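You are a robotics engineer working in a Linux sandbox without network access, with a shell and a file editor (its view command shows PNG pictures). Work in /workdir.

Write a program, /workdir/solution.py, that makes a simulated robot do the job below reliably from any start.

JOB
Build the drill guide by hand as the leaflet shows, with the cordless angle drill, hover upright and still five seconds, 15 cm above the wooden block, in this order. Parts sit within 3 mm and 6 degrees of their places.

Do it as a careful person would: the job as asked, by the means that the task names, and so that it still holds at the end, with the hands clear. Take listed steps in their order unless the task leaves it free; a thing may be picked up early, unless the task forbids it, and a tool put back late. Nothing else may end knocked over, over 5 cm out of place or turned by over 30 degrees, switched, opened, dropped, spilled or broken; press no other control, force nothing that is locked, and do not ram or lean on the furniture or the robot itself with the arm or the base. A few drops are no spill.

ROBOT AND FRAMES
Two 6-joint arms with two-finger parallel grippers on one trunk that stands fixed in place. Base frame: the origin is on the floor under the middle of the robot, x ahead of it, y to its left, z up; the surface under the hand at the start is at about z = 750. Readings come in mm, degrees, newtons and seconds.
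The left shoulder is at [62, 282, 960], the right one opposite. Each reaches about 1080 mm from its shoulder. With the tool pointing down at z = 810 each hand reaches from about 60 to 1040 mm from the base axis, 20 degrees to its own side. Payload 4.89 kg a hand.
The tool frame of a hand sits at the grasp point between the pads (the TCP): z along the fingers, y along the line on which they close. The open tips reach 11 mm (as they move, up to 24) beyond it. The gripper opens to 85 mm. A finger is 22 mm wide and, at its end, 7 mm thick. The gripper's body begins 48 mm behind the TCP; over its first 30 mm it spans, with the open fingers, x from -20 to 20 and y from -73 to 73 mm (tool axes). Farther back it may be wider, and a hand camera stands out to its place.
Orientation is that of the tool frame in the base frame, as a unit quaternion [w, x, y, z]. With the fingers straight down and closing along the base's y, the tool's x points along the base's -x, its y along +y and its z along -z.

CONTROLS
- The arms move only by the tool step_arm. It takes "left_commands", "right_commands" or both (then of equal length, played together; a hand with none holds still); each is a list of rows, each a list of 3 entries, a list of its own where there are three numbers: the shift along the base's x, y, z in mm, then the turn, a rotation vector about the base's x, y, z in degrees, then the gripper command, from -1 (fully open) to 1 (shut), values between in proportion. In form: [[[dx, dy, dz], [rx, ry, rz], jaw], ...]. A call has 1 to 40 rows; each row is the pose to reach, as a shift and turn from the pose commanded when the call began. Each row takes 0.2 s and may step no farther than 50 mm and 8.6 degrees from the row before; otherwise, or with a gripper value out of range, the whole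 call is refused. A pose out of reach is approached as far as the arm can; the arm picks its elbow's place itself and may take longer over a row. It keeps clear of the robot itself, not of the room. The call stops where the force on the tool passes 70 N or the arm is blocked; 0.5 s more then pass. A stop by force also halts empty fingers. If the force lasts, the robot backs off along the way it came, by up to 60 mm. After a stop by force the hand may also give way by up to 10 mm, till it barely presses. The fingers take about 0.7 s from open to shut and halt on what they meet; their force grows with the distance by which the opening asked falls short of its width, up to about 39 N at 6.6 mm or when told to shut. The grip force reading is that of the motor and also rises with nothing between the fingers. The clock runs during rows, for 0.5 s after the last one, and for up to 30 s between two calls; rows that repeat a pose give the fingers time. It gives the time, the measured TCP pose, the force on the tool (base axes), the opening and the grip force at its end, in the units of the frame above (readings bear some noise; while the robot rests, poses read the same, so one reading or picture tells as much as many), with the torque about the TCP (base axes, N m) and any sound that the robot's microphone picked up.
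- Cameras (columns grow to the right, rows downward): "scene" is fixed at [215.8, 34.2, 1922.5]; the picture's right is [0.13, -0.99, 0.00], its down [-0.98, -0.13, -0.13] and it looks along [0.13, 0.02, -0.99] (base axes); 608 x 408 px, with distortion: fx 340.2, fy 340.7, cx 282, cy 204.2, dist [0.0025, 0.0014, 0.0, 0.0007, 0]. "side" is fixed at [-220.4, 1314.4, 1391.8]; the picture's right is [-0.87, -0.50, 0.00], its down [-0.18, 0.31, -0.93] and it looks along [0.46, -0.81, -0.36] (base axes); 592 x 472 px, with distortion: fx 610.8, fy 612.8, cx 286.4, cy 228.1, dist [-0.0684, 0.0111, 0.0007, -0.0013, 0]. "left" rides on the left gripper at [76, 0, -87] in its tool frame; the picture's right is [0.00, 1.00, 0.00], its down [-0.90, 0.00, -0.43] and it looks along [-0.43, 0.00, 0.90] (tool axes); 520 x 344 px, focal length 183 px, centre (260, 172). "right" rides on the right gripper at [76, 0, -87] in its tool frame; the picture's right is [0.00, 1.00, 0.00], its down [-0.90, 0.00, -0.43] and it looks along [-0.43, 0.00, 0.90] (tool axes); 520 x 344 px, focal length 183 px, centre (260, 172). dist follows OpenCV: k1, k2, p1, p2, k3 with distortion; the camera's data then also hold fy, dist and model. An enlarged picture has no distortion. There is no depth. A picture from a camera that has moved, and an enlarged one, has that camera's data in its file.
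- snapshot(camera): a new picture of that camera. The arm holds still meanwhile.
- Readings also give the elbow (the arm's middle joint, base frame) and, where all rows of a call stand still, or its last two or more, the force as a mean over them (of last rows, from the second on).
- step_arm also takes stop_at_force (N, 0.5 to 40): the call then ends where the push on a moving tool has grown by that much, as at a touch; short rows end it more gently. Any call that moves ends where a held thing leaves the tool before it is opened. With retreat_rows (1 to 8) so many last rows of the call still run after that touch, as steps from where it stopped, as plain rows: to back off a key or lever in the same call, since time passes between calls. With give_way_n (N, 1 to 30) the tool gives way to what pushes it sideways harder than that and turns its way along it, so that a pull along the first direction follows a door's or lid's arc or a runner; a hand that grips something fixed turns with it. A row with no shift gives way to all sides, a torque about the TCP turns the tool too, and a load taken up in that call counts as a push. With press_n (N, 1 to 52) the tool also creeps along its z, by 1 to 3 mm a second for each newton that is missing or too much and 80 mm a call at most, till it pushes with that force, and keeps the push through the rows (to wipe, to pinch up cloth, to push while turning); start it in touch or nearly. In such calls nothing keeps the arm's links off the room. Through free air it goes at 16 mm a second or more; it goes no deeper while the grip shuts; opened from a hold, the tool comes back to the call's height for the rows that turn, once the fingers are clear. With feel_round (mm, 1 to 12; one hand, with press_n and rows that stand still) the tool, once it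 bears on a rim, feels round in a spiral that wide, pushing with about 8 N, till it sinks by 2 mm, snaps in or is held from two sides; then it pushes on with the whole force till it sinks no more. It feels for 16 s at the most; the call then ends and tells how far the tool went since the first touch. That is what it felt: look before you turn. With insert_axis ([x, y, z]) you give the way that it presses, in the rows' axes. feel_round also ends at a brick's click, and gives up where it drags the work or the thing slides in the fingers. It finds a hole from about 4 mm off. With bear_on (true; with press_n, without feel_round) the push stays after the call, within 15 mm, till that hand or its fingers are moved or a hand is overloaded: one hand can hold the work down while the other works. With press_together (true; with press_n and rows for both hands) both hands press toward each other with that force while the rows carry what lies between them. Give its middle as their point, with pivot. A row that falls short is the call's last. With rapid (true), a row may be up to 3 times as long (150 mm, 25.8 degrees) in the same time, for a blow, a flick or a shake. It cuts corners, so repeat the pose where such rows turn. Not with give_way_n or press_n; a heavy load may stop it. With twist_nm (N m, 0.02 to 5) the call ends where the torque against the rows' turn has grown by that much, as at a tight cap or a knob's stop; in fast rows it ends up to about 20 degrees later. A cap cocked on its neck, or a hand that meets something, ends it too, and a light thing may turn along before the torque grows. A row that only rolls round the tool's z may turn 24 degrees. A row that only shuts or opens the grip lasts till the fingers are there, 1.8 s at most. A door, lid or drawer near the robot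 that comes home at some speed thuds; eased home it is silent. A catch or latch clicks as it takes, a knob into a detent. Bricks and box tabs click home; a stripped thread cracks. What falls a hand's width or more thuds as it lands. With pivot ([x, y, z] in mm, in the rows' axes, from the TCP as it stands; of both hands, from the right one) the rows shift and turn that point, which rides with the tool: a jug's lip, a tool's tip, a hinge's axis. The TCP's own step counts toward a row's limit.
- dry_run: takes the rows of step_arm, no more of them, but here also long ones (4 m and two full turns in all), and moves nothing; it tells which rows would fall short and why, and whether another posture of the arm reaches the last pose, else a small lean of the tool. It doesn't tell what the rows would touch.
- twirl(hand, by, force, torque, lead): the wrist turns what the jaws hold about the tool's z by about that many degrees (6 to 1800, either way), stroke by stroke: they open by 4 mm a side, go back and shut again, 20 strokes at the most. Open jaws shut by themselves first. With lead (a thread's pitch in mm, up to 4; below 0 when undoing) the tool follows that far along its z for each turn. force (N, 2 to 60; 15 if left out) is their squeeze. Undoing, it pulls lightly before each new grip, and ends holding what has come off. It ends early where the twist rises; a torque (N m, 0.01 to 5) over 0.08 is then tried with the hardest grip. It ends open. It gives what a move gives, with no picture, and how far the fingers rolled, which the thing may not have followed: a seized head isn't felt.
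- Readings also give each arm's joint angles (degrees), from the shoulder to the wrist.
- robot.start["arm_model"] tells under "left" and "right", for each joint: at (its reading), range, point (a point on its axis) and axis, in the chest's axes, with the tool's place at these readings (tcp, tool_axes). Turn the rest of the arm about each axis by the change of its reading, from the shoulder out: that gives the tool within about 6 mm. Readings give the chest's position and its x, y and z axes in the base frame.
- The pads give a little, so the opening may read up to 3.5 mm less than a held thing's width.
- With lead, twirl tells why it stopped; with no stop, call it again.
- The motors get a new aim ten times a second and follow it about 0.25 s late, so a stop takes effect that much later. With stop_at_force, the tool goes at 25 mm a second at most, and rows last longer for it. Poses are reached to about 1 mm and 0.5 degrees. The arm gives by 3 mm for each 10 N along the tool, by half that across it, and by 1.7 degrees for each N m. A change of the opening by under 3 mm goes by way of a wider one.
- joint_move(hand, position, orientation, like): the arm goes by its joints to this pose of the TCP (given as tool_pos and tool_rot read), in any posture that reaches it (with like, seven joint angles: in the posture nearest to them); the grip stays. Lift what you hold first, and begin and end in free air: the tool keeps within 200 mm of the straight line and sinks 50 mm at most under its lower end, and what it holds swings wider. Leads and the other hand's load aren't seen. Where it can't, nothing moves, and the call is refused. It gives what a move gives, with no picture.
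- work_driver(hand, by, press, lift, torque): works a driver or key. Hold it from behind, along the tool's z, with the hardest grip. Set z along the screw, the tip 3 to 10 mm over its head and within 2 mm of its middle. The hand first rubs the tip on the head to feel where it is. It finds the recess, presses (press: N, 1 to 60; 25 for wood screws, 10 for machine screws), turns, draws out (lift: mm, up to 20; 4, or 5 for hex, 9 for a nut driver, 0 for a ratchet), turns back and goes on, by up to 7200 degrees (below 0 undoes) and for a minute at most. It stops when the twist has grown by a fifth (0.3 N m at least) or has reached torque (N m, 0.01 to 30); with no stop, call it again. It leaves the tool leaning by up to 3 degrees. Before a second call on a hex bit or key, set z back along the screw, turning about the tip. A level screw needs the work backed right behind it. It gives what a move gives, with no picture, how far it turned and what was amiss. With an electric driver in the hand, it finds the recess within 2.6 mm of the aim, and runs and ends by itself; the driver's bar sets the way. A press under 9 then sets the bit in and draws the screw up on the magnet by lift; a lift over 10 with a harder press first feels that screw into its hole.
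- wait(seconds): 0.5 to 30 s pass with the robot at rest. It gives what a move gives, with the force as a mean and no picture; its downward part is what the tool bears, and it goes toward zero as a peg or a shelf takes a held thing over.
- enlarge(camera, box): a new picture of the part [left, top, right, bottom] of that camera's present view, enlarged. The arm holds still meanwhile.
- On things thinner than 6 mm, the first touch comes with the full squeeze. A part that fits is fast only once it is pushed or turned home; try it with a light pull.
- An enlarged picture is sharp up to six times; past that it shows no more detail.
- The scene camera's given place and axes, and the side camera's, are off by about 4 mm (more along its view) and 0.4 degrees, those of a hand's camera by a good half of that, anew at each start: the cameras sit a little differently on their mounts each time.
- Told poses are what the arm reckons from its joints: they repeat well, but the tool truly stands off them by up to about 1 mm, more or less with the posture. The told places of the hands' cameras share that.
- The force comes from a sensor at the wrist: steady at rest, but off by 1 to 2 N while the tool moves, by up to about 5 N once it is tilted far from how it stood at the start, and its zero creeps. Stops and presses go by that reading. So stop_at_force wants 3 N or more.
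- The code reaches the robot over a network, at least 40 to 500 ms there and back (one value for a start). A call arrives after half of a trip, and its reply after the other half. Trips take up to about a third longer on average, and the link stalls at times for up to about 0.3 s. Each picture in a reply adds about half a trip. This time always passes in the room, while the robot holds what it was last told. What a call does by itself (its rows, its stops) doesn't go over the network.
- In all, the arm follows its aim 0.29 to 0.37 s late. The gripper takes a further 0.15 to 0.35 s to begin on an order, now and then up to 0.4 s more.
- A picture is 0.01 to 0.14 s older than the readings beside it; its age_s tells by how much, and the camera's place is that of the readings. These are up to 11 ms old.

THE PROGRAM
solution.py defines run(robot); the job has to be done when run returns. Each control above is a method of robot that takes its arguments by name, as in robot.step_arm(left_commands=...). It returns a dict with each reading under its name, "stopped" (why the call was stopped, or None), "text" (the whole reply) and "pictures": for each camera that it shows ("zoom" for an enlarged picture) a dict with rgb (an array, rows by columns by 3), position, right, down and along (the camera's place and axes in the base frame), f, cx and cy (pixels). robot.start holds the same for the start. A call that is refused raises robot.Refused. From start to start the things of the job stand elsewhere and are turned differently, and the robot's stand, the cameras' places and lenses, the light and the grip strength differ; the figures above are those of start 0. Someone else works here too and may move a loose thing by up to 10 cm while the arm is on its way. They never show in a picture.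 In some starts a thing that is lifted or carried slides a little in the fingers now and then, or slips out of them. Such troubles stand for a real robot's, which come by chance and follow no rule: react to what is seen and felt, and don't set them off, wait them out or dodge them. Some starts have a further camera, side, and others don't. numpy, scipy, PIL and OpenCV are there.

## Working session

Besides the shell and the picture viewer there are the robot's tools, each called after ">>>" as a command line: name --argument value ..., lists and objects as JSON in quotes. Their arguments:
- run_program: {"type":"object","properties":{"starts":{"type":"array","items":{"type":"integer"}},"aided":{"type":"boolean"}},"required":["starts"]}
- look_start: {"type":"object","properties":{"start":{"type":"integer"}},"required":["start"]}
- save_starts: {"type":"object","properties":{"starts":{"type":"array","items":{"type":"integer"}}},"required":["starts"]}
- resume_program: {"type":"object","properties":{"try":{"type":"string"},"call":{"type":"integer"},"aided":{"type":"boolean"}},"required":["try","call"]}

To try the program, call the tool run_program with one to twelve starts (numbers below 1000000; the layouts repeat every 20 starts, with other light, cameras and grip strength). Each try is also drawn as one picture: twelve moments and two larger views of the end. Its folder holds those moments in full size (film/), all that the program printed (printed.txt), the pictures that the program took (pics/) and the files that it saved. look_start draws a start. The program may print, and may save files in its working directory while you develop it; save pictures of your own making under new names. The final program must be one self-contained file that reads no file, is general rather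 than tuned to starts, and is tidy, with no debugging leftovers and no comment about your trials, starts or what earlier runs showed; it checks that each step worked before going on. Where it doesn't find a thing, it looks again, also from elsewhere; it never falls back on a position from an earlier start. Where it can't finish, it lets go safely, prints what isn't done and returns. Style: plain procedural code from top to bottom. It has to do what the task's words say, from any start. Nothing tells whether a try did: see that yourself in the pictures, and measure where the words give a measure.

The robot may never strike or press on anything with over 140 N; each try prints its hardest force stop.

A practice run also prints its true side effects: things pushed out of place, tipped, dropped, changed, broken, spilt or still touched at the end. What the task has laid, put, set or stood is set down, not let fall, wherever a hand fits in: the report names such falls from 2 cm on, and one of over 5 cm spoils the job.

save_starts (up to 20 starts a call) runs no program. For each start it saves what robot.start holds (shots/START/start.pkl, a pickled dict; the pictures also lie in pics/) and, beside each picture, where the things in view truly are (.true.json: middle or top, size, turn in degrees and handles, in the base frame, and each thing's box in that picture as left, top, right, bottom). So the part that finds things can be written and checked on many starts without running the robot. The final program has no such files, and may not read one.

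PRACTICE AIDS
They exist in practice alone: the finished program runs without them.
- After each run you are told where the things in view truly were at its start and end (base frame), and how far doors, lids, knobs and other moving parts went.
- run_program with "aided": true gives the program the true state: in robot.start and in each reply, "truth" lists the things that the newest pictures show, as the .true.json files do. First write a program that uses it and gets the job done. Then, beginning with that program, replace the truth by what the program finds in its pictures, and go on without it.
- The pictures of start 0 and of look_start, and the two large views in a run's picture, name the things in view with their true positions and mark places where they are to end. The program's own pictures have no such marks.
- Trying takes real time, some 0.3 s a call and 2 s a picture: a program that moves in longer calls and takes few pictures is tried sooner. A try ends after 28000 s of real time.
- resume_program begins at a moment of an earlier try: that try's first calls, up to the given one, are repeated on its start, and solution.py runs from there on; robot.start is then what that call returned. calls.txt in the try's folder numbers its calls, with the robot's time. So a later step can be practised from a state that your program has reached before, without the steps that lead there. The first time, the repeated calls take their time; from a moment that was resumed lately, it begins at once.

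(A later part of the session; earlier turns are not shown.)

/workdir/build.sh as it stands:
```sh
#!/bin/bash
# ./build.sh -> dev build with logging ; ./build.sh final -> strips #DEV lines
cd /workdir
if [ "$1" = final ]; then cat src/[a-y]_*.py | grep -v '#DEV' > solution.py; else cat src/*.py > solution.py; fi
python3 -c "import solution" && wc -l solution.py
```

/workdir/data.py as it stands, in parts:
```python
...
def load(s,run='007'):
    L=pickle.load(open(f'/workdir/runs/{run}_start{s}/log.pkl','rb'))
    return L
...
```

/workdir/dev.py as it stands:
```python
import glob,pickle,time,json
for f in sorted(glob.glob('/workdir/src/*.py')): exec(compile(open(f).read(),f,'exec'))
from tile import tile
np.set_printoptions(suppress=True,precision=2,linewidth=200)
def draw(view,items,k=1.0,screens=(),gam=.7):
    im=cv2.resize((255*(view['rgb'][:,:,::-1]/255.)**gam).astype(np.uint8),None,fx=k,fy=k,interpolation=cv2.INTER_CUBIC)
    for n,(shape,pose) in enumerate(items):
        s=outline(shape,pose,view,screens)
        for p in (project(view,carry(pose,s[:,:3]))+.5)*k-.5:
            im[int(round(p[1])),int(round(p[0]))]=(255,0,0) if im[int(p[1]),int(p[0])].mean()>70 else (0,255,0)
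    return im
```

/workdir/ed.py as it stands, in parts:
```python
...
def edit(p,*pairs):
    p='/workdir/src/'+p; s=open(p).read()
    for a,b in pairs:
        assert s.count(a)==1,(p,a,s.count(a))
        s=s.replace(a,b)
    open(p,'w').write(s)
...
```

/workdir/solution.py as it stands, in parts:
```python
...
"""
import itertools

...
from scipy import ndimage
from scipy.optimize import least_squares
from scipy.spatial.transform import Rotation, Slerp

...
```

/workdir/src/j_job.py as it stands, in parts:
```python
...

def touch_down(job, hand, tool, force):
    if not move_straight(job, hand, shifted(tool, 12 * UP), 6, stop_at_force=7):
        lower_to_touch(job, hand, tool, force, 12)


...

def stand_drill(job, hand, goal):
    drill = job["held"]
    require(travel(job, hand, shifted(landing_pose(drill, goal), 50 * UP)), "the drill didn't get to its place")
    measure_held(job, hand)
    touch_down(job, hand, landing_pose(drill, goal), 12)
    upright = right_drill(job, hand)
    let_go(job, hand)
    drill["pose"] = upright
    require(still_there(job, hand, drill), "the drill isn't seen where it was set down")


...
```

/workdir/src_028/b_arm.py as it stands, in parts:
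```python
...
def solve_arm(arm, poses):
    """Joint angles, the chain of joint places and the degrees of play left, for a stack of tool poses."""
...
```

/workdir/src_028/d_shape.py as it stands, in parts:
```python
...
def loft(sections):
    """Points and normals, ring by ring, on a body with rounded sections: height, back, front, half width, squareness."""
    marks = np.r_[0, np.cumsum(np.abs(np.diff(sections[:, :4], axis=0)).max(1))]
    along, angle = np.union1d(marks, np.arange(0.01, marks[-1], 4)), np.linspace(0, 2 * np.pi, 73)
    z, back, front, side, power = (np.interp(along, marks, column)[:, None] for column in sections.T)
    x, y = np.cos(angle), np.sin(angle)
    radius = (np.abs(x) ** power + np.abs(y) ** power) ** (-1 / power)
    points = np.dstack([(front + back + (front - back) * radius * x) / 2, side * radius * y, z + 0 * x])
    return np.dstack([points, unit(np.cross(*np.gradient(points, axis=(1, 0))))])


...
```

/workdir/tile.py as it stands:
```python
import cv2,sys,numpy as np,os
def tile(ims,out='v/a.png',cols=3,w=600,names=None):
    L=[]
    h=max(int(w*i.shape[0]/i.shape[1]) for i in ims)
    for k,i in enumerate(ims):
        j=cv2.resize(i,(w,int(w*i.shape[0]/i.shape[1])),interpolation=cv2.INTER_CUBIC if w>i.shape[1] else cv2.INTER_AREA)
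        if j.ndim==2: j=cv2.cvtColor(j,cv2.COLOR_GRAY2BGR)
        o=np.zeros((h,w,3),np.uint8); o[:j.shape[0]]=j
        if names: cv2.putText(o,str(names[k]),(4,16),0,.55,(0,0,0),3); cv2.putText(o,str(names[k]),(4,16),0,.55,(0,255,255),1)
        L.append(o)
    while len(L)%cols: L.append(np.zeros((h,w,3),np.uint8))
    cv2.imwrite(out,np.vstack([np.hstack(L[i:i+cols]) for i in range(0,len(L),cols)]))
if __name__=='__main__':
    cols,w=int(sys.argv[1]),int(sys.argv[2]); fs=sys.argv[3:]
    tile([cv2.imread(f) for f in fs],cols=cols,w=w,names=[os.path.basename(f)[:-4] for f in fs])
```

```bash
cd /workdir && awk '$2>=610 && $2<=632' runs/028_start208/calls.txt | tr '\n' ';'; python3 - <<'E'
exec(open('/workdir/dev.py').read())
D=pickle.load(open('runs/028_start208/log.pkl','rb')); L=D['log']
for i in (88,95,98,101,104):
    v=L[i]; print(i,v['tag'],v['hand'],v['tool'][:3,3],v['tool'][:3,2],solve_arm(D['arm'][v['hand']],v['tool'][None])[0][0].round())
E
```

```text
244 614.0 s step_arm;245 621.0 s step_arm;246 622.9 s step_arm;247 624.9 s step_arm;248 627.0 s step_arm;249 627.1 s enlarge;250 627.2 s enlarge;251 629.1 s step_arm;88 held drill right [667.66 -71.1  886.33] [ 0.79  0.36 -0.5 ] [ 16.  40. 117. 217.  83.  -4.]
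95 held drill right [704.3  -35.07 922.93] [ 0.78  0.36 -0.51] [ 19.  39. 109. 207.  85.  -3.]
98 held drill right [660.44 -75.37 918.34] [ 0.79  0.38 -0.47] [ 15.  36. 119. 217.  81.  -4.]
101 held drill right [651.15 -83.98 914.5 ] [ 0.8   0.37 -0.47] [ 15.  36. 121. 219.  81.  -4.]
104 pre drill right [ 609.   -104.8   916.64] [ 0.78  0.36 -0.51] [ 14.  31. 129. 219.  81.  -5.]
```

```bash
cd /workdir && ./build.sh final && awk 'length>120{print FILENAME":"FNR": "length}' solution.py; grep -n -e "say(" -e "DEV" -e '"tag"' -e truth -e '"log"' -e "brief(" -e "open(" solution.py; python3 -m pyflakes solution.py 2>&1 | head; python3 - <<'E'
import ast,re,collections
s=open('/workdir/solution.py').read(); t=ast.parse(s)
names=[n.name for n in t.body if isinstance(n,ast.FunctionDef)]+[x.id for n in t.body if isinstance(n,ast.Assign) for x in ast.walk(n.targets[0]) if isinstance(x,ast.Name)]
print('unused',[n for n in names if len(re.findall(r'\b'+n+r'\b',s))<2],'dups',[n for n,c in collections.Counter(names).items() if c>1])
import builtins
for f in t.body:
    if isinstance(f,ast.FunctionDef):
        st={x.id for x in ast.walk(f) if isinstance(x,ast.Name) and isinstance(x.ctx,ast.Store)}|{a.arg for x in ast.walk(f) if isinstance(x,ast.arguments) for a in x.args+x.kwonlyargs+[y for y in (x.vararg,x.kwarg) if y]}|{x.name for x in ast.walk(f) if isinstance(x,(ast.FunctionDef,ast.ExceptHandler))}
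        ld={x.id for x in ast.walk(f) if isinstance(x,ast.Name) and isinstance(x.ctx,ast.Load)}
        u=st-ld-{'_',f.name}; d=ld-st-set(names)-set(dir(builtins))-{'np','cv2','itertools','ndimage','least_squares','Rotation','Slerp'}
        if u or d: print(f.name,'unused',u,'undefined',d)
print(len(re.findall(r'\n{4,}',s)), repr(s[-130:]))
E
sed -n '/^# -* .*fit/,/^# -* keeping clear/p' solution.py | head -0; cat src/e_fit.py | grep -v '#DEV'
```

```text
1919 solution.py
solution.py:299: 121
python3.13: No module named pyflakes
unused ['run'] dups []
0 'ill back"]\n    print("Not done: " + ", ".join(left) if left else "The guide is built, and the drill has hovered over the block.")\n'
# ---------------------------------------------------------------- fitting shapes to pictures

def sample(image, pixels):
    flat = pixels.reshape(-1, 2).astype(np.float32)
    padded = np.resize(flat, (-(-len(flat) // 1000), 1000, 2))
    values = cv2.remap(image, padded, None, cv2.INTER_LINEAR)
    return values.reshape(-1, *image.shape[2:])[:len(flat)].reshape(*pixels.shape[:-1], *image.shape[2:])


def channels(view):
    return np.moveaxis(cv2.GaussianBlur(view["rgb"].astype(np.float32), (0, 0), 0.7), -1, 0)


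def tones(view):
    """Brightness, redness and yellowness on log scales, so that exposure and colour cast only shift them."""
    if "tones" not in view:
        red, green, blue = np.log(channels(view) + 25)
        view["tones"] = np.dstack([(red + green + blue) / 3, red - green, green - blue])
    return view["tones"]


def edge_field(view):
    """The colour gradient's power and doubled direction in units of the grain, and the light for undoing gamma."""
    if "edges" not in view:
        red, green, blue = channels(view)
        grey = (red + green + blue) / 3
        image = np.dstack([grey, cv2.GaussianBlur(2.5 * np.dstack([red - green, green - blue]), (0, 0), 0.9)])
        dx, dy = cv2.Scharr(image, -1, 1, 0) / 32, cv2.Scharr(image, -1, 0, 1) / 32
        field = np.dstack([(dx * dx + dy * dy).sum(-1), (dx * dx - dy * dy).sum(-1), (2 * dx * dy).sum(-1)])
        grain = np.float32(3 * np.percentile(field[..., 0], 35) + 0.5)
        view["edges"] = np.dstack([field / grain, (grey + 20) ** 2])
    return view["edges"]


def edge_normals(view, pose, samples):
    """Where outline samples fall in a view, the normals there, and how little each is foreshortened."""
    pixels = project(view, carry(pose, samples[:, :3]))
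    along = project(view, carry(pose, samples[:, :3] + 0.1 * samples[:, 3:])) - pixels
    length = np.linalg.norm(along, axis=1)
    return pixels, unit(along)[:, ::-1] * (1, -1), length / length.max()


def doubled(normals):
    return np.c_[normals[:, 0] ** 2 - normals[:, 1] ** 2, 2 * normals[:, 0] * normals[:, 1]]


def nearest_edges(view, pixels, normals, reach):
    """For each point, the offset along its normal to the likeliest edge, and that edge's clarity from 0 to 1."""
    offsets = np.arange(-np.ceil(reach) - 1, np.ceil(reach) + 1.1, 0.5)
    lines = pixels[:, None] + offsets[:, None] * normals[:, None]
    sideways = (normals[:, ::-1] * (1, -1))[:, None]
    field = sum(sample(edge_field(view), lines + step * sideways) for step in (-1.5, 0, 1.5)) / 3
    power = np.maximum((field[..., 1:3] * doubled(normals)[:, None]).sum(-1), 0)
    clarity = (power / (field[..., 0] + 1e-6)) ** 3 * power / (power + 1)
    power *= field[..., 3]
    before, at, after = power[:, :-2], power[:, 1:-1], power[:, 2:]
    merit = ((at > before) & (at >= after)) * clarity[:, 1:-1] * at ** 0.1 * np.exp(-(offsets[1:-1] / reach) ** 2)
    rows, best = np.arange(len(pixels)), merit.argmax(1)
    before, at, after = before[rows, best], at[rows, best], after[rows, best]
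    fine = np.clip(0.25 * (after - before) / np.maximum(2 * at - before - after, 1e-9), -0.5, 0.5)
    return offsets[best + 1] + fine, clarity[rows, best + 1] * (merit[rows, best] > 0)


def nudged(pose, frame, change):
    """The pose after a shift and a turn that are given in another frame."""
    return frame @ pose_of(change[:3], turn(change[3:6])) @ np.linalg.inv(frame) @ pose


def fit(shape, guess, views, give, reach, frame=None, screens=(), slack=0.4):
    """Pull a shape's outline onto the edges in the views. Returns the pose and the share of outline seen.

    give: how far the guess may be off in each shift and turn of frame. reach: how far to look for edges.
    slack: how far each view may be off by itself.
    """
    frame = guess if frame is None else frame
    spread = np.r_[give, np.full(2 * len(views), slack)]
    state, score = np.zeros(len(spread)), 0.0
    for narrowing in (1, 0.8, 0.6, 0.4, 0.25, 0.15, 0.1, 0, 0):
        pose = nudged(guess, frame, state)
        nearby = np.array([nudged(guess, frame, state[:6] + step) for step in 0.01 * np.eye(6)])
        stiffness, pull, seen, whole = np.diag(spread ** -2.0), -state / spread ** 2, 0.0, 1e-6
        for i, view in enumerate(views):
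            samples = outline(shape, pose, view, screens)
            if len(samples) < 8:
                continue
            pixels, normals, weight = edge_normals(view, pose, samples)
            scale = view["f"] / max(carry(np.linalg.inv(view["pose"]) @ pose, samples[:, :3].mean(0))[2], 1)
            window, own = max(narrowing * reach * scale, 1.5, 0.35 * scale), slice(6 + 2 * i, 8 + 2 * i)
            offset, clarity = nearest_edges(view, pixels + scale * state[own], normals, window)
            slope = np.zeros((len(samples), len(state)))
            slope[:, :6] = ((project(view, carry(nearby, samples[:, :3])) - pixels) * normals).sum(-1).T / 0.01 / scale
            slope[:, own] = normals
            trust = weight * clarity / (1 + (offset / (0.7 * window)) ** 2) ** 2
            sure = 300 / weight.sum() / max(1, (2 * window / scale))
            stiffness += sure * slope.T @ (trust[:, None] * slope)
            pull += sure * slope.T @ (trust * offset / scale)
            seen, whole = seen + (weight * clarity * (np.abs(offset) < 0.8 * window)).sum(), whole + weight.sum()
        state += np.linalg.solve(stiffness, pull)
        score = seen / whole
    return nudged(guess, frame, state), score
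```

```bash
cd /workdir && grep -v '#DEV' src/g_find.py
```

```text
# ---------------------------------------------------------------- finding the things

CELL = 2.5
GROUND = np.dstack([*np.mgrid[100:1200:CELL, -700:700:CELL], np.zeros((440, 560))])  # a grid over the arms' reach
COLOURS = {  # lowest and highest brightness, redness and yellowness, as against the plywood's
    "red": ((-5, 0.3, -1), (5, 5, 1)),
    "gold": ((-1.4, -0.08, 0.12), (5, 0.5, 5)),
    "black": ((-5, -0.35, -0.55), (-0.4, 0.12, -0.05)),
    "steel": ((-0.8, -0.25, -0.35), (5, 0.1, -0.03)),
}


def agreement(view, blur):
    """Doubled edge directions of about unit length on clear edges, spread over blur pixels."""
    key = ("agreement", round(blur, 1))
    if key not in view:
        field = cv2.GaussianBlur(edge_field(view), (0, 0), 1.0)
        view[key] = cv2.GaussianBlur(field[..., 1:3] / (field[..., :1] + 1.5), (0, 0), key[1])
    return view[key]


def slide_to_edges(shape, pose, views, reach, screens=(), step=1.0, plane=np.eye(3)[:2]):
    """The best shift of a pose within a plane, by how well its outline lies along edges; and that measure."""
    steps = np.arange(-reach, reach + step / 2, step)
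    shifts = np.array(list(itertools.product(steps, steps))) @ plane
    merit = np.zeros(len(shifts))
    for view in views:
        samples = outline(shape, pose, view, screens)
        if len(samples) >= 8:
            samples = samples[::1 + len(samples) // 200]
            _, normals, weight = edge_normals(view, pose, samples)
            points = carry(pose, samples[:, :3])
            scale = view["f"] / np.linalg.norm(points.mean(0) - view["pose"][:3, 3])
            blur = max(round(0.4 * step * scale), 0.5)
            field = sample(agreement(view, blur), project(view, points + shifts[:, None]))
            merit += (field * doubled(normals)).sum(-1) @ weight / weight.sum() / len(views)
    return shifted(pose, shifts[merit.argmax()]), merit.max()


def ranked(results):
    """Pairs of a pose and its score, the best first."""
    return sorted(results, key=lambda result: -result[1])


def least_score(kind):
    return {"post": 0.33, "drill": 0.3}.get(kind, 0.4)


def level_axis(pose):
    """The same pose of a lying part, spun so that its y axis is level."""
    y = unit(np.cross(UP, pose[:3, 2]))
    return pose_of(pose[:3, 3], np.array([np.cross(y, pose[:3, 2]), y, pose[:3, 2]]).T)


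def is_lying(pose):
    return 45 < lean_of(pose) < 135


def refine(kind, guess, views, screens, slack):
    """Fit a loose thing, leaving it the freedom that it has where it rests."""
    shape = SHAPES[kind]
    if kind == "bar":
        return fit(shape, guess, views, (4, 4, 4, 8, 4, 3), 4 + slack, None, screens, slack)
    if "profile" not in shape:
        return fit(shape, guess, views, (4, 4, 0.1, 0.01, 0.01, 3), 3 + slack, None, screens, slack)
    if not is_lying(guess):
        return fit(shape, guess, views, (3, 3, 0.5, 0.1, 0.1, 0.01), 2 + slack, None, screens, slack)
    shoulder = guess @ pose_of(shape["seat"] * UP)
    pose, score = fit(shape, guess, views, (1, 3, 3, 6, 6, 0.01), 2.5 + slack, shoulder, screens, slack)
    return level_axis(pose), score


def best_fit(kind, guesses, views, screens, reach, slack):
    """Slide each guess onto the edges, refine the likeliest ones, and return the best pose with its score."""
    slid = [slide_to_edges(SHAPES[kind], guess, views, reach, screens, reach / 8) for guess in guesses]
    fits = ranked(refine(kind, pose, views, screens, slack) for pose, _ in ranked(slid)[:4])
    return fits[0] if fits else (None, 0.0)


def seen_at(view, image, points):
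    """What an image of a view shows at these points; not a number outside the picture."""
    pixels = project(view, points)
    inside = ((pixels > 0) & (pixels < size_of(view) - 1)).all(-1, keepdims=True)
    return np.where(inside, sample(image, pixels), np.nan)


def level_edges(views, height):
    """The doubled edge directions on which the views agree, on the ground grid at this height."""
    field = np.zeros((*GROUND.shape[:2], 2), np.float32)
    for view in views:
        dx, dy = np.gradient(seen_at(view, tones(view), GROUND + height * UP) * (1, 2, 2), axis=(0, 1))
        power = (dx * dx + dy * dy).sum(-1, keepdims=True) + 0.025 ** 2
        field += np.nan_to_num(np.dstack([(dx * dx - dy * dy).sum(-1), (2 * dx * dy).sum(-1)]) / power)
    return field - cv2.GaussianBlur(field, (0, 0), 5)


def match_top_face(shape, views, height, count=1):
    """Level poses at this height, each both ways round, at which a box's top face best matches the views' edges."""
    face = shape["edged"][0]
    middle = carry(face[0], face[1] * UP)
    samples = np.concatenate(box_outline(face, middle + 1000 * UP, CELL)) - np.r_[middle, 0, 0, 0]
    half = int(np.linalg.norm(face[1][:2]) / CELL) + 2
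    field = cv2.GaussianBlur(level_edges(views, height + middle[2]), (0, 0), 0.5 + half / 100)
    best, yaws, poses = np.zeros(GROUND.shape[:2]), np.zeros(GROUND.shape[:2]), []
    for yaw in range(0, 180, 2):
        spin, kernel = turn((0, 0, yaw)).T, np.zeros((2 * half + 1, 2 * half + 1, 2), np.float32)
        cells = np.round(samples[:, :3] @ spin / CELL).astype(int) + half
        np.add.at(kernel, (cells[:, 0], cells[:, 1]), -doubled(samples[:, 3:] @ spin))
        merit = sum(cv2.filter2D(field[..., i], -1, kernel[..., i], borderType=cv2.BORDER_CONSTANT) for i in (0, 1))
        best, yaws = np.maximum(merit, best), np.where(merit > best, yaw, yaws)
    for _ in range(count):
        peak = np.unravel_index(best.argmax(), best.shape)
        poses += [flat_pose(*GROUND[peak][:2], height + middle[2], yaws[peak] + flip) @ pose_of(-middle)
                  for flip in (0, 180)]
        best[np.linalg.norm(GROUND - GROUND[peak], axis=-1) < half * CELL / 2] = 0
    return poses


def inside_sheet(job, points):
    """How far inside the rim of the plywood sheet these points are, seen from above."""
    return (SHEET_BODY[0][1][:2] - np.abs(carry(np.linalg.inv(job["plywood"]), points)[..., :2])).min(-1)


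def fence_round(job):
    """Room for whatever stands at the sheet's rim or beyond it, but not toward the robot or right by a known thing."""
    plywood, known = job["plywood"], skin(others(job), 20)
    sides = [plywood @ flat_pose(0, 0, 0, spin) @ pose_of((320, 0, 0)) for spin in range(0, 360, 90)]
    fence = []
    for side in sides:
        if side[:2, 0] @ unit(plywood[:2, 3]) > -0.45:
            inner = max(carry(np.linalg.inv(side), known)[:, 0].max() + 20, -45)
            fence += placed([box((inner, 400), (-320, 320), (0, 75)),
                             box((max(inner, 35), 400), (-320, 320), (0, 255))], side)
    return fence


def resting_places(job, points):
    """These points, put down onto the sheet, the board, the block or the fitted bar."""
    ground = points * (1, 1, 0)
    places = ground + job["sheet"] * UP
    for thing in [the(job, "board"), the(job, "block"), *fitted_parts(job, "bar")]:
        for solid in solids_of(thing):
            top = corners([solid])[:, 2].max()
            places[distance_to([solid], ground + (top - 1) * UP) < 0, 2] = top
    return places


def colour_map(job, views, colour, points, screens):
    """How well the views agree that these points have the colour. Grey and black count only against the sheet."""
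    (low, high), rows = COLOURS[colour], []
    for view in views:
        shade = seen_at(view, tones(view), points)
        shade -= np.nanmedian(shade[inside_sheet(job, points) > 40], axis=0)
        likeness = np.clip(np.minimum(shade - low, high - shade) / (0.25, 0.1, 0.07), 0, 1).prod(-1)
        likely = np.flatnonzero(likeness > 0)
        if colour in ("steel", "black"):
            behind = ray_to_height(view, project(view, points[likely]), job["sheet"])
            likeness[likely[inside_sheet(job, behind) < 8]] = np.nan
        rows.append(likeness)
    likely = np.flatnonzero(np.nansum(rows, axis=0) > 0.2)
    for view, likeness in zip(views, rows):
        likeness[likely[hidden(screens + view["screens"], points[likely], view["pose"][:3, 3])]] = np.nan
    return (np.nansum(rows, axis=0) / (np.isfinite(rows).sum(0) + 0.7)) ** 2


def coloured_spots(job, views, colour, heights, size, screens):
    """Patches of this colour and size at these heights above their resting places, the likeliest first."""
    places = resting_places(job, GROUND)
    inside = inside_sheet(job, places)
    layers = np.zeros((len(heights), *inside.shape))
    layers[:, inside > -60] = [colour_map(job, views, colour, places[inside > -60] + h * UP, screens) for h in heights]
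    patches = ndimage.gaussian_filter(layers, (0, size / CELL / 4, size / CELL / 4)).max(0)
    merit, spots = patches * np.clip(inside / 100, 0.2, 1), []
    while len(spots) < 7 and merit.max() > 0.04:
        peak = np.unravel_index(merit.argmax(), merit.shape)
        labels = ndimage.label(patches > 0.45 * patches[peak])[0]
        patch = places[labels == labels[peak], :2]
        (xx, xy), (_, yy) = np.cov(patch.T, ddof=0)
        spots.append({"peak": places[peak], "merit": merit[peak], "middle": patch.mean(0),
                      "yaw": np.degrees(np.arctan2(2 * xy, xx - yy)) / 2})
        merit[(labels == labels[peak]) | (np.linalg.norm(GROUND - GROUND[peak], axis=-1) < size)] = 0
    return spots


def overview(job):
    """Wide views of the work top from four places, which change from one survey to the next."""
    middle = np.r_[job["plywood"][:2, 3], job["sheet"]]
    ahead, aside = ((0, 0), (0, 0), (90, 90), (0, 0), (90, -90))[job["surveys"] % 5]
    job["surveys"] += 1
    area, views = middle + corners([box((-385, 385), (-400, 400), (0, 1))]), []
    leeway = np.array(list(itertools.product((0, -60, 60, -130, 130), (0, -80, 80), (0, -60))))
    for x, y in ((-250, 230), (40 + ahead, 180)):
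        for hand in (job["hand"], other_hand(job["hand"])):
            tools = np.array([pose_of(middle + place, turn((SIDE[hand] * 8, 4 + place[0] / 13, 0)) @ DOWNWARD)
                              for place in leeway + (x, aside - SIDE[hand] * y, 530)])
            cost = np.linalg.norm(leeway, axis=1) / 60 + crowding(job, hand, tools, others(job))
            if go_to_best(job, hand, tools, cost) is not None:
                views.append(look(job, hand, area))
    require(len(views) >= 2, "the hands can't get over the work top")
    return views


def add_thing(job, kind, pose, score):
    require(score > 0.3 - 0.02 * len(job["failed"]), "the %s wasn't found" % kind)
    job["things"] = [thing for thing in job["things"] if thing["kind"] != kind] + [{"kind": kind, "pose": pose}]


def find_block(job, views):
    """Its holes tell which way round it lies. Once they are filled, it is taken to have turned the lesser way."""
    guesses = match_top_face(SHAPES["block"], views, job["sheet"] + BLOCK_HEIGHT)
    if fitted_parts(job):
        before = the(job, "block")["pose"]
        pose = min(guesses, key=lambda guess: gap_between(guess, before)[1])
        if (np.array(gap_between(pose, before)) > (6, 3)).any():
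            move_block(job, pose)
        return
    slid = ranked(slide_to_edges(BLOCK_HOLES, guess, views, 8) for guess in guesses)[0][0]
    pose = fit(BLOCK_HOLES, slid, views, (4, 4, 0.1, 0.01, 0.01, 3), 4, slack=2.5)[0]
    add_thing(job, "block", pose, refine("block", pose, views, [], 2.5)[1])


def find_large_things(job, views):
    job["plywood"] = match_top_face(SHAPES["sheet"], views, job["sheet"])[0]
    find_block(job, views)
    guesses = match_top_face(SHAPES["board"], views, job["sheet"], 8)
    add_thing(job, "board", *best_fit("board", guesses, views, [], 16, 2.5))
    guesses = [flat_pose(*spot["middle"], job["sheet"], yaw)
               for spot in coloured_spots(job, views, "black", (45,), 70, [])[:1] for yaw in range(0, 360, 8)]
    add_thing(job, "drill", *best_fit("drill", guesses, views, [], 32, 2.5))
    if not fitted_parts(job, "bar"):
        leans = [pose_of(height * UP, turn((0, pitch, 0)) @ turn((roll, 0, 0)))
                 for height, pitch, roll in itertools.product((8, 15, 23), (-7, 0, 7), (-38, -20, 0, 20, 38))]
        guesses = [flat_pose(*spot["middle"], level, spot["yaw"]) @ lean
                   for spot in coloured_spots(job, views, "red", (15,), 30, [])[:1]
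                   for level in {job["sheet"], spot["peak"][2]} for lean in leans]
        add_thing(job, "bar", *best_fit("bar", guesses, views, [], 16, 2.5))
    job["fence"] = fence_round(job)


def stances(shape, place):
    """The ways in which a turned part can rest with its thick part over this place."""
    thick = pose_of(-(shape["seat"] + shape["head"]) / 2 * UP)
    middle = place + (shape["width"] / 2 + 0.5) * UP
    lying = [pose_of(middle, turn((0, 0, yaw)) @ turn((0, shape["lies at"], 0))) @ thick for yaw in range(0, 360, 10)]
    return [pose_of(place), pose_of(place + shape["length"] * UP, turn((0, 180, 0)))] + lying


def around(place):
    """The room that a turned part may take up at this resting place."""
    return place + corners([box((-45, 45), (-45, 45), (1, 20)), box((-18, 18), (-18, 18), (1, 78))])


def find_turned_parts(job, views, kind):
    """Pick out likely spots by colour, and tell by its outline whether a part is there and how it rests.

    A part that shows nowhere else may have slipped into its seat.
    """
    shape = SHAPES[kind]
    doubted = [thing for thing in fitted_parts(job, kind) if thing.get("doubted")]
    screens = [(pose, half + 3, is_round) for pose, half, is_round in others(job)]
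    heights = shape["width"] / 2, (shape["seat"] + shape["head"]) / 2
    leads = [(stances(shape, spot["peak"]), {})
             for spot in coloured_spots(job, views, shape["colour"], heights, shape["width"], screens)]
    if kind == "post" or fitted_parts(job, "bar"):
        leads += [([seat_pose(job, kind, slot)], {"slot": slot}) for slot in open_slots(job, kind)]
    missing, unsure = len(open_slots(job, kind)) + len(doubted), []

    def is_new(pose):
        return distance_to(others(job), carry(pose, heights[1] * UP)) > 4

    for guesses, seat in leads:
        if missing and is_new(guesses[0]):
            close = [look(job, hand, around(guesses[0][:3, 3])) for hand in HANDS]
            pose, score = best_fit(kind, guesses, close, others(job), 3 if seat else 10, 0.7)
            if score > 0.4 and is_new(pose):
                job["things"].append({"kind": kind, "pose": pose, **seat})
                missing -= 1
            elif score > 0.2 and not seat:
                unsure.append((score, pose))
    for _, pose in sorted(unsure, key=lambda lead: -lead[0]):
        if missing > len(doubted) and is_new(pose):
            job["things"].append({"kind": kind, "pose": pose})
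            missing -= 1
    job["things"] = [thing for thing in job["things"] if not among(thing, doubted[missing:])]


def survey(job):
    """Find all that isn't fitted yet."""
    views = overview(job)
    find_large_things(job, views)
    job["things"] = [thing for thing in job["things"] if "slot" in thing or "profile" not in SHAPES[thing["kind"]]]
    for kind in ("black bushing", "gold bushing", "post"):
        find_turned_parts(job, views, kind)
    job["fence"] = fence_round(job)
```

```bash
cd /workdir && python3 - <<'E'
from ed import *
edit('d_shape.py',('"""Points and normals, ring by ring, on a body with rounded sections: height, back, front, half width, squareness."""','"""Rings of points and normals on a body with rounded sections: height, back, front, half width, squareness."""'))
edit('j_job.py',('''def touch_down(job, hand, tool, force):
''','''def touch_down(job, hand, tool, force):
    """Come over this tool pose and lower the held thing till it bears with this force."""
'''),('''def stand_drill(job, hand, goal):
''','''def stand_drill(job, hand, goal):
    """Stand the held drill upright at the goal, let go, and see that it stays there."""
'''))
E
./build.sh final && awk 'length>120' solution.py; cp solution.py final_029.py; md5sum solution.py
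```

```text
1921 solution.py
9d85788e77b4b8cbf0cae7d799ce5c66  solution.py
```

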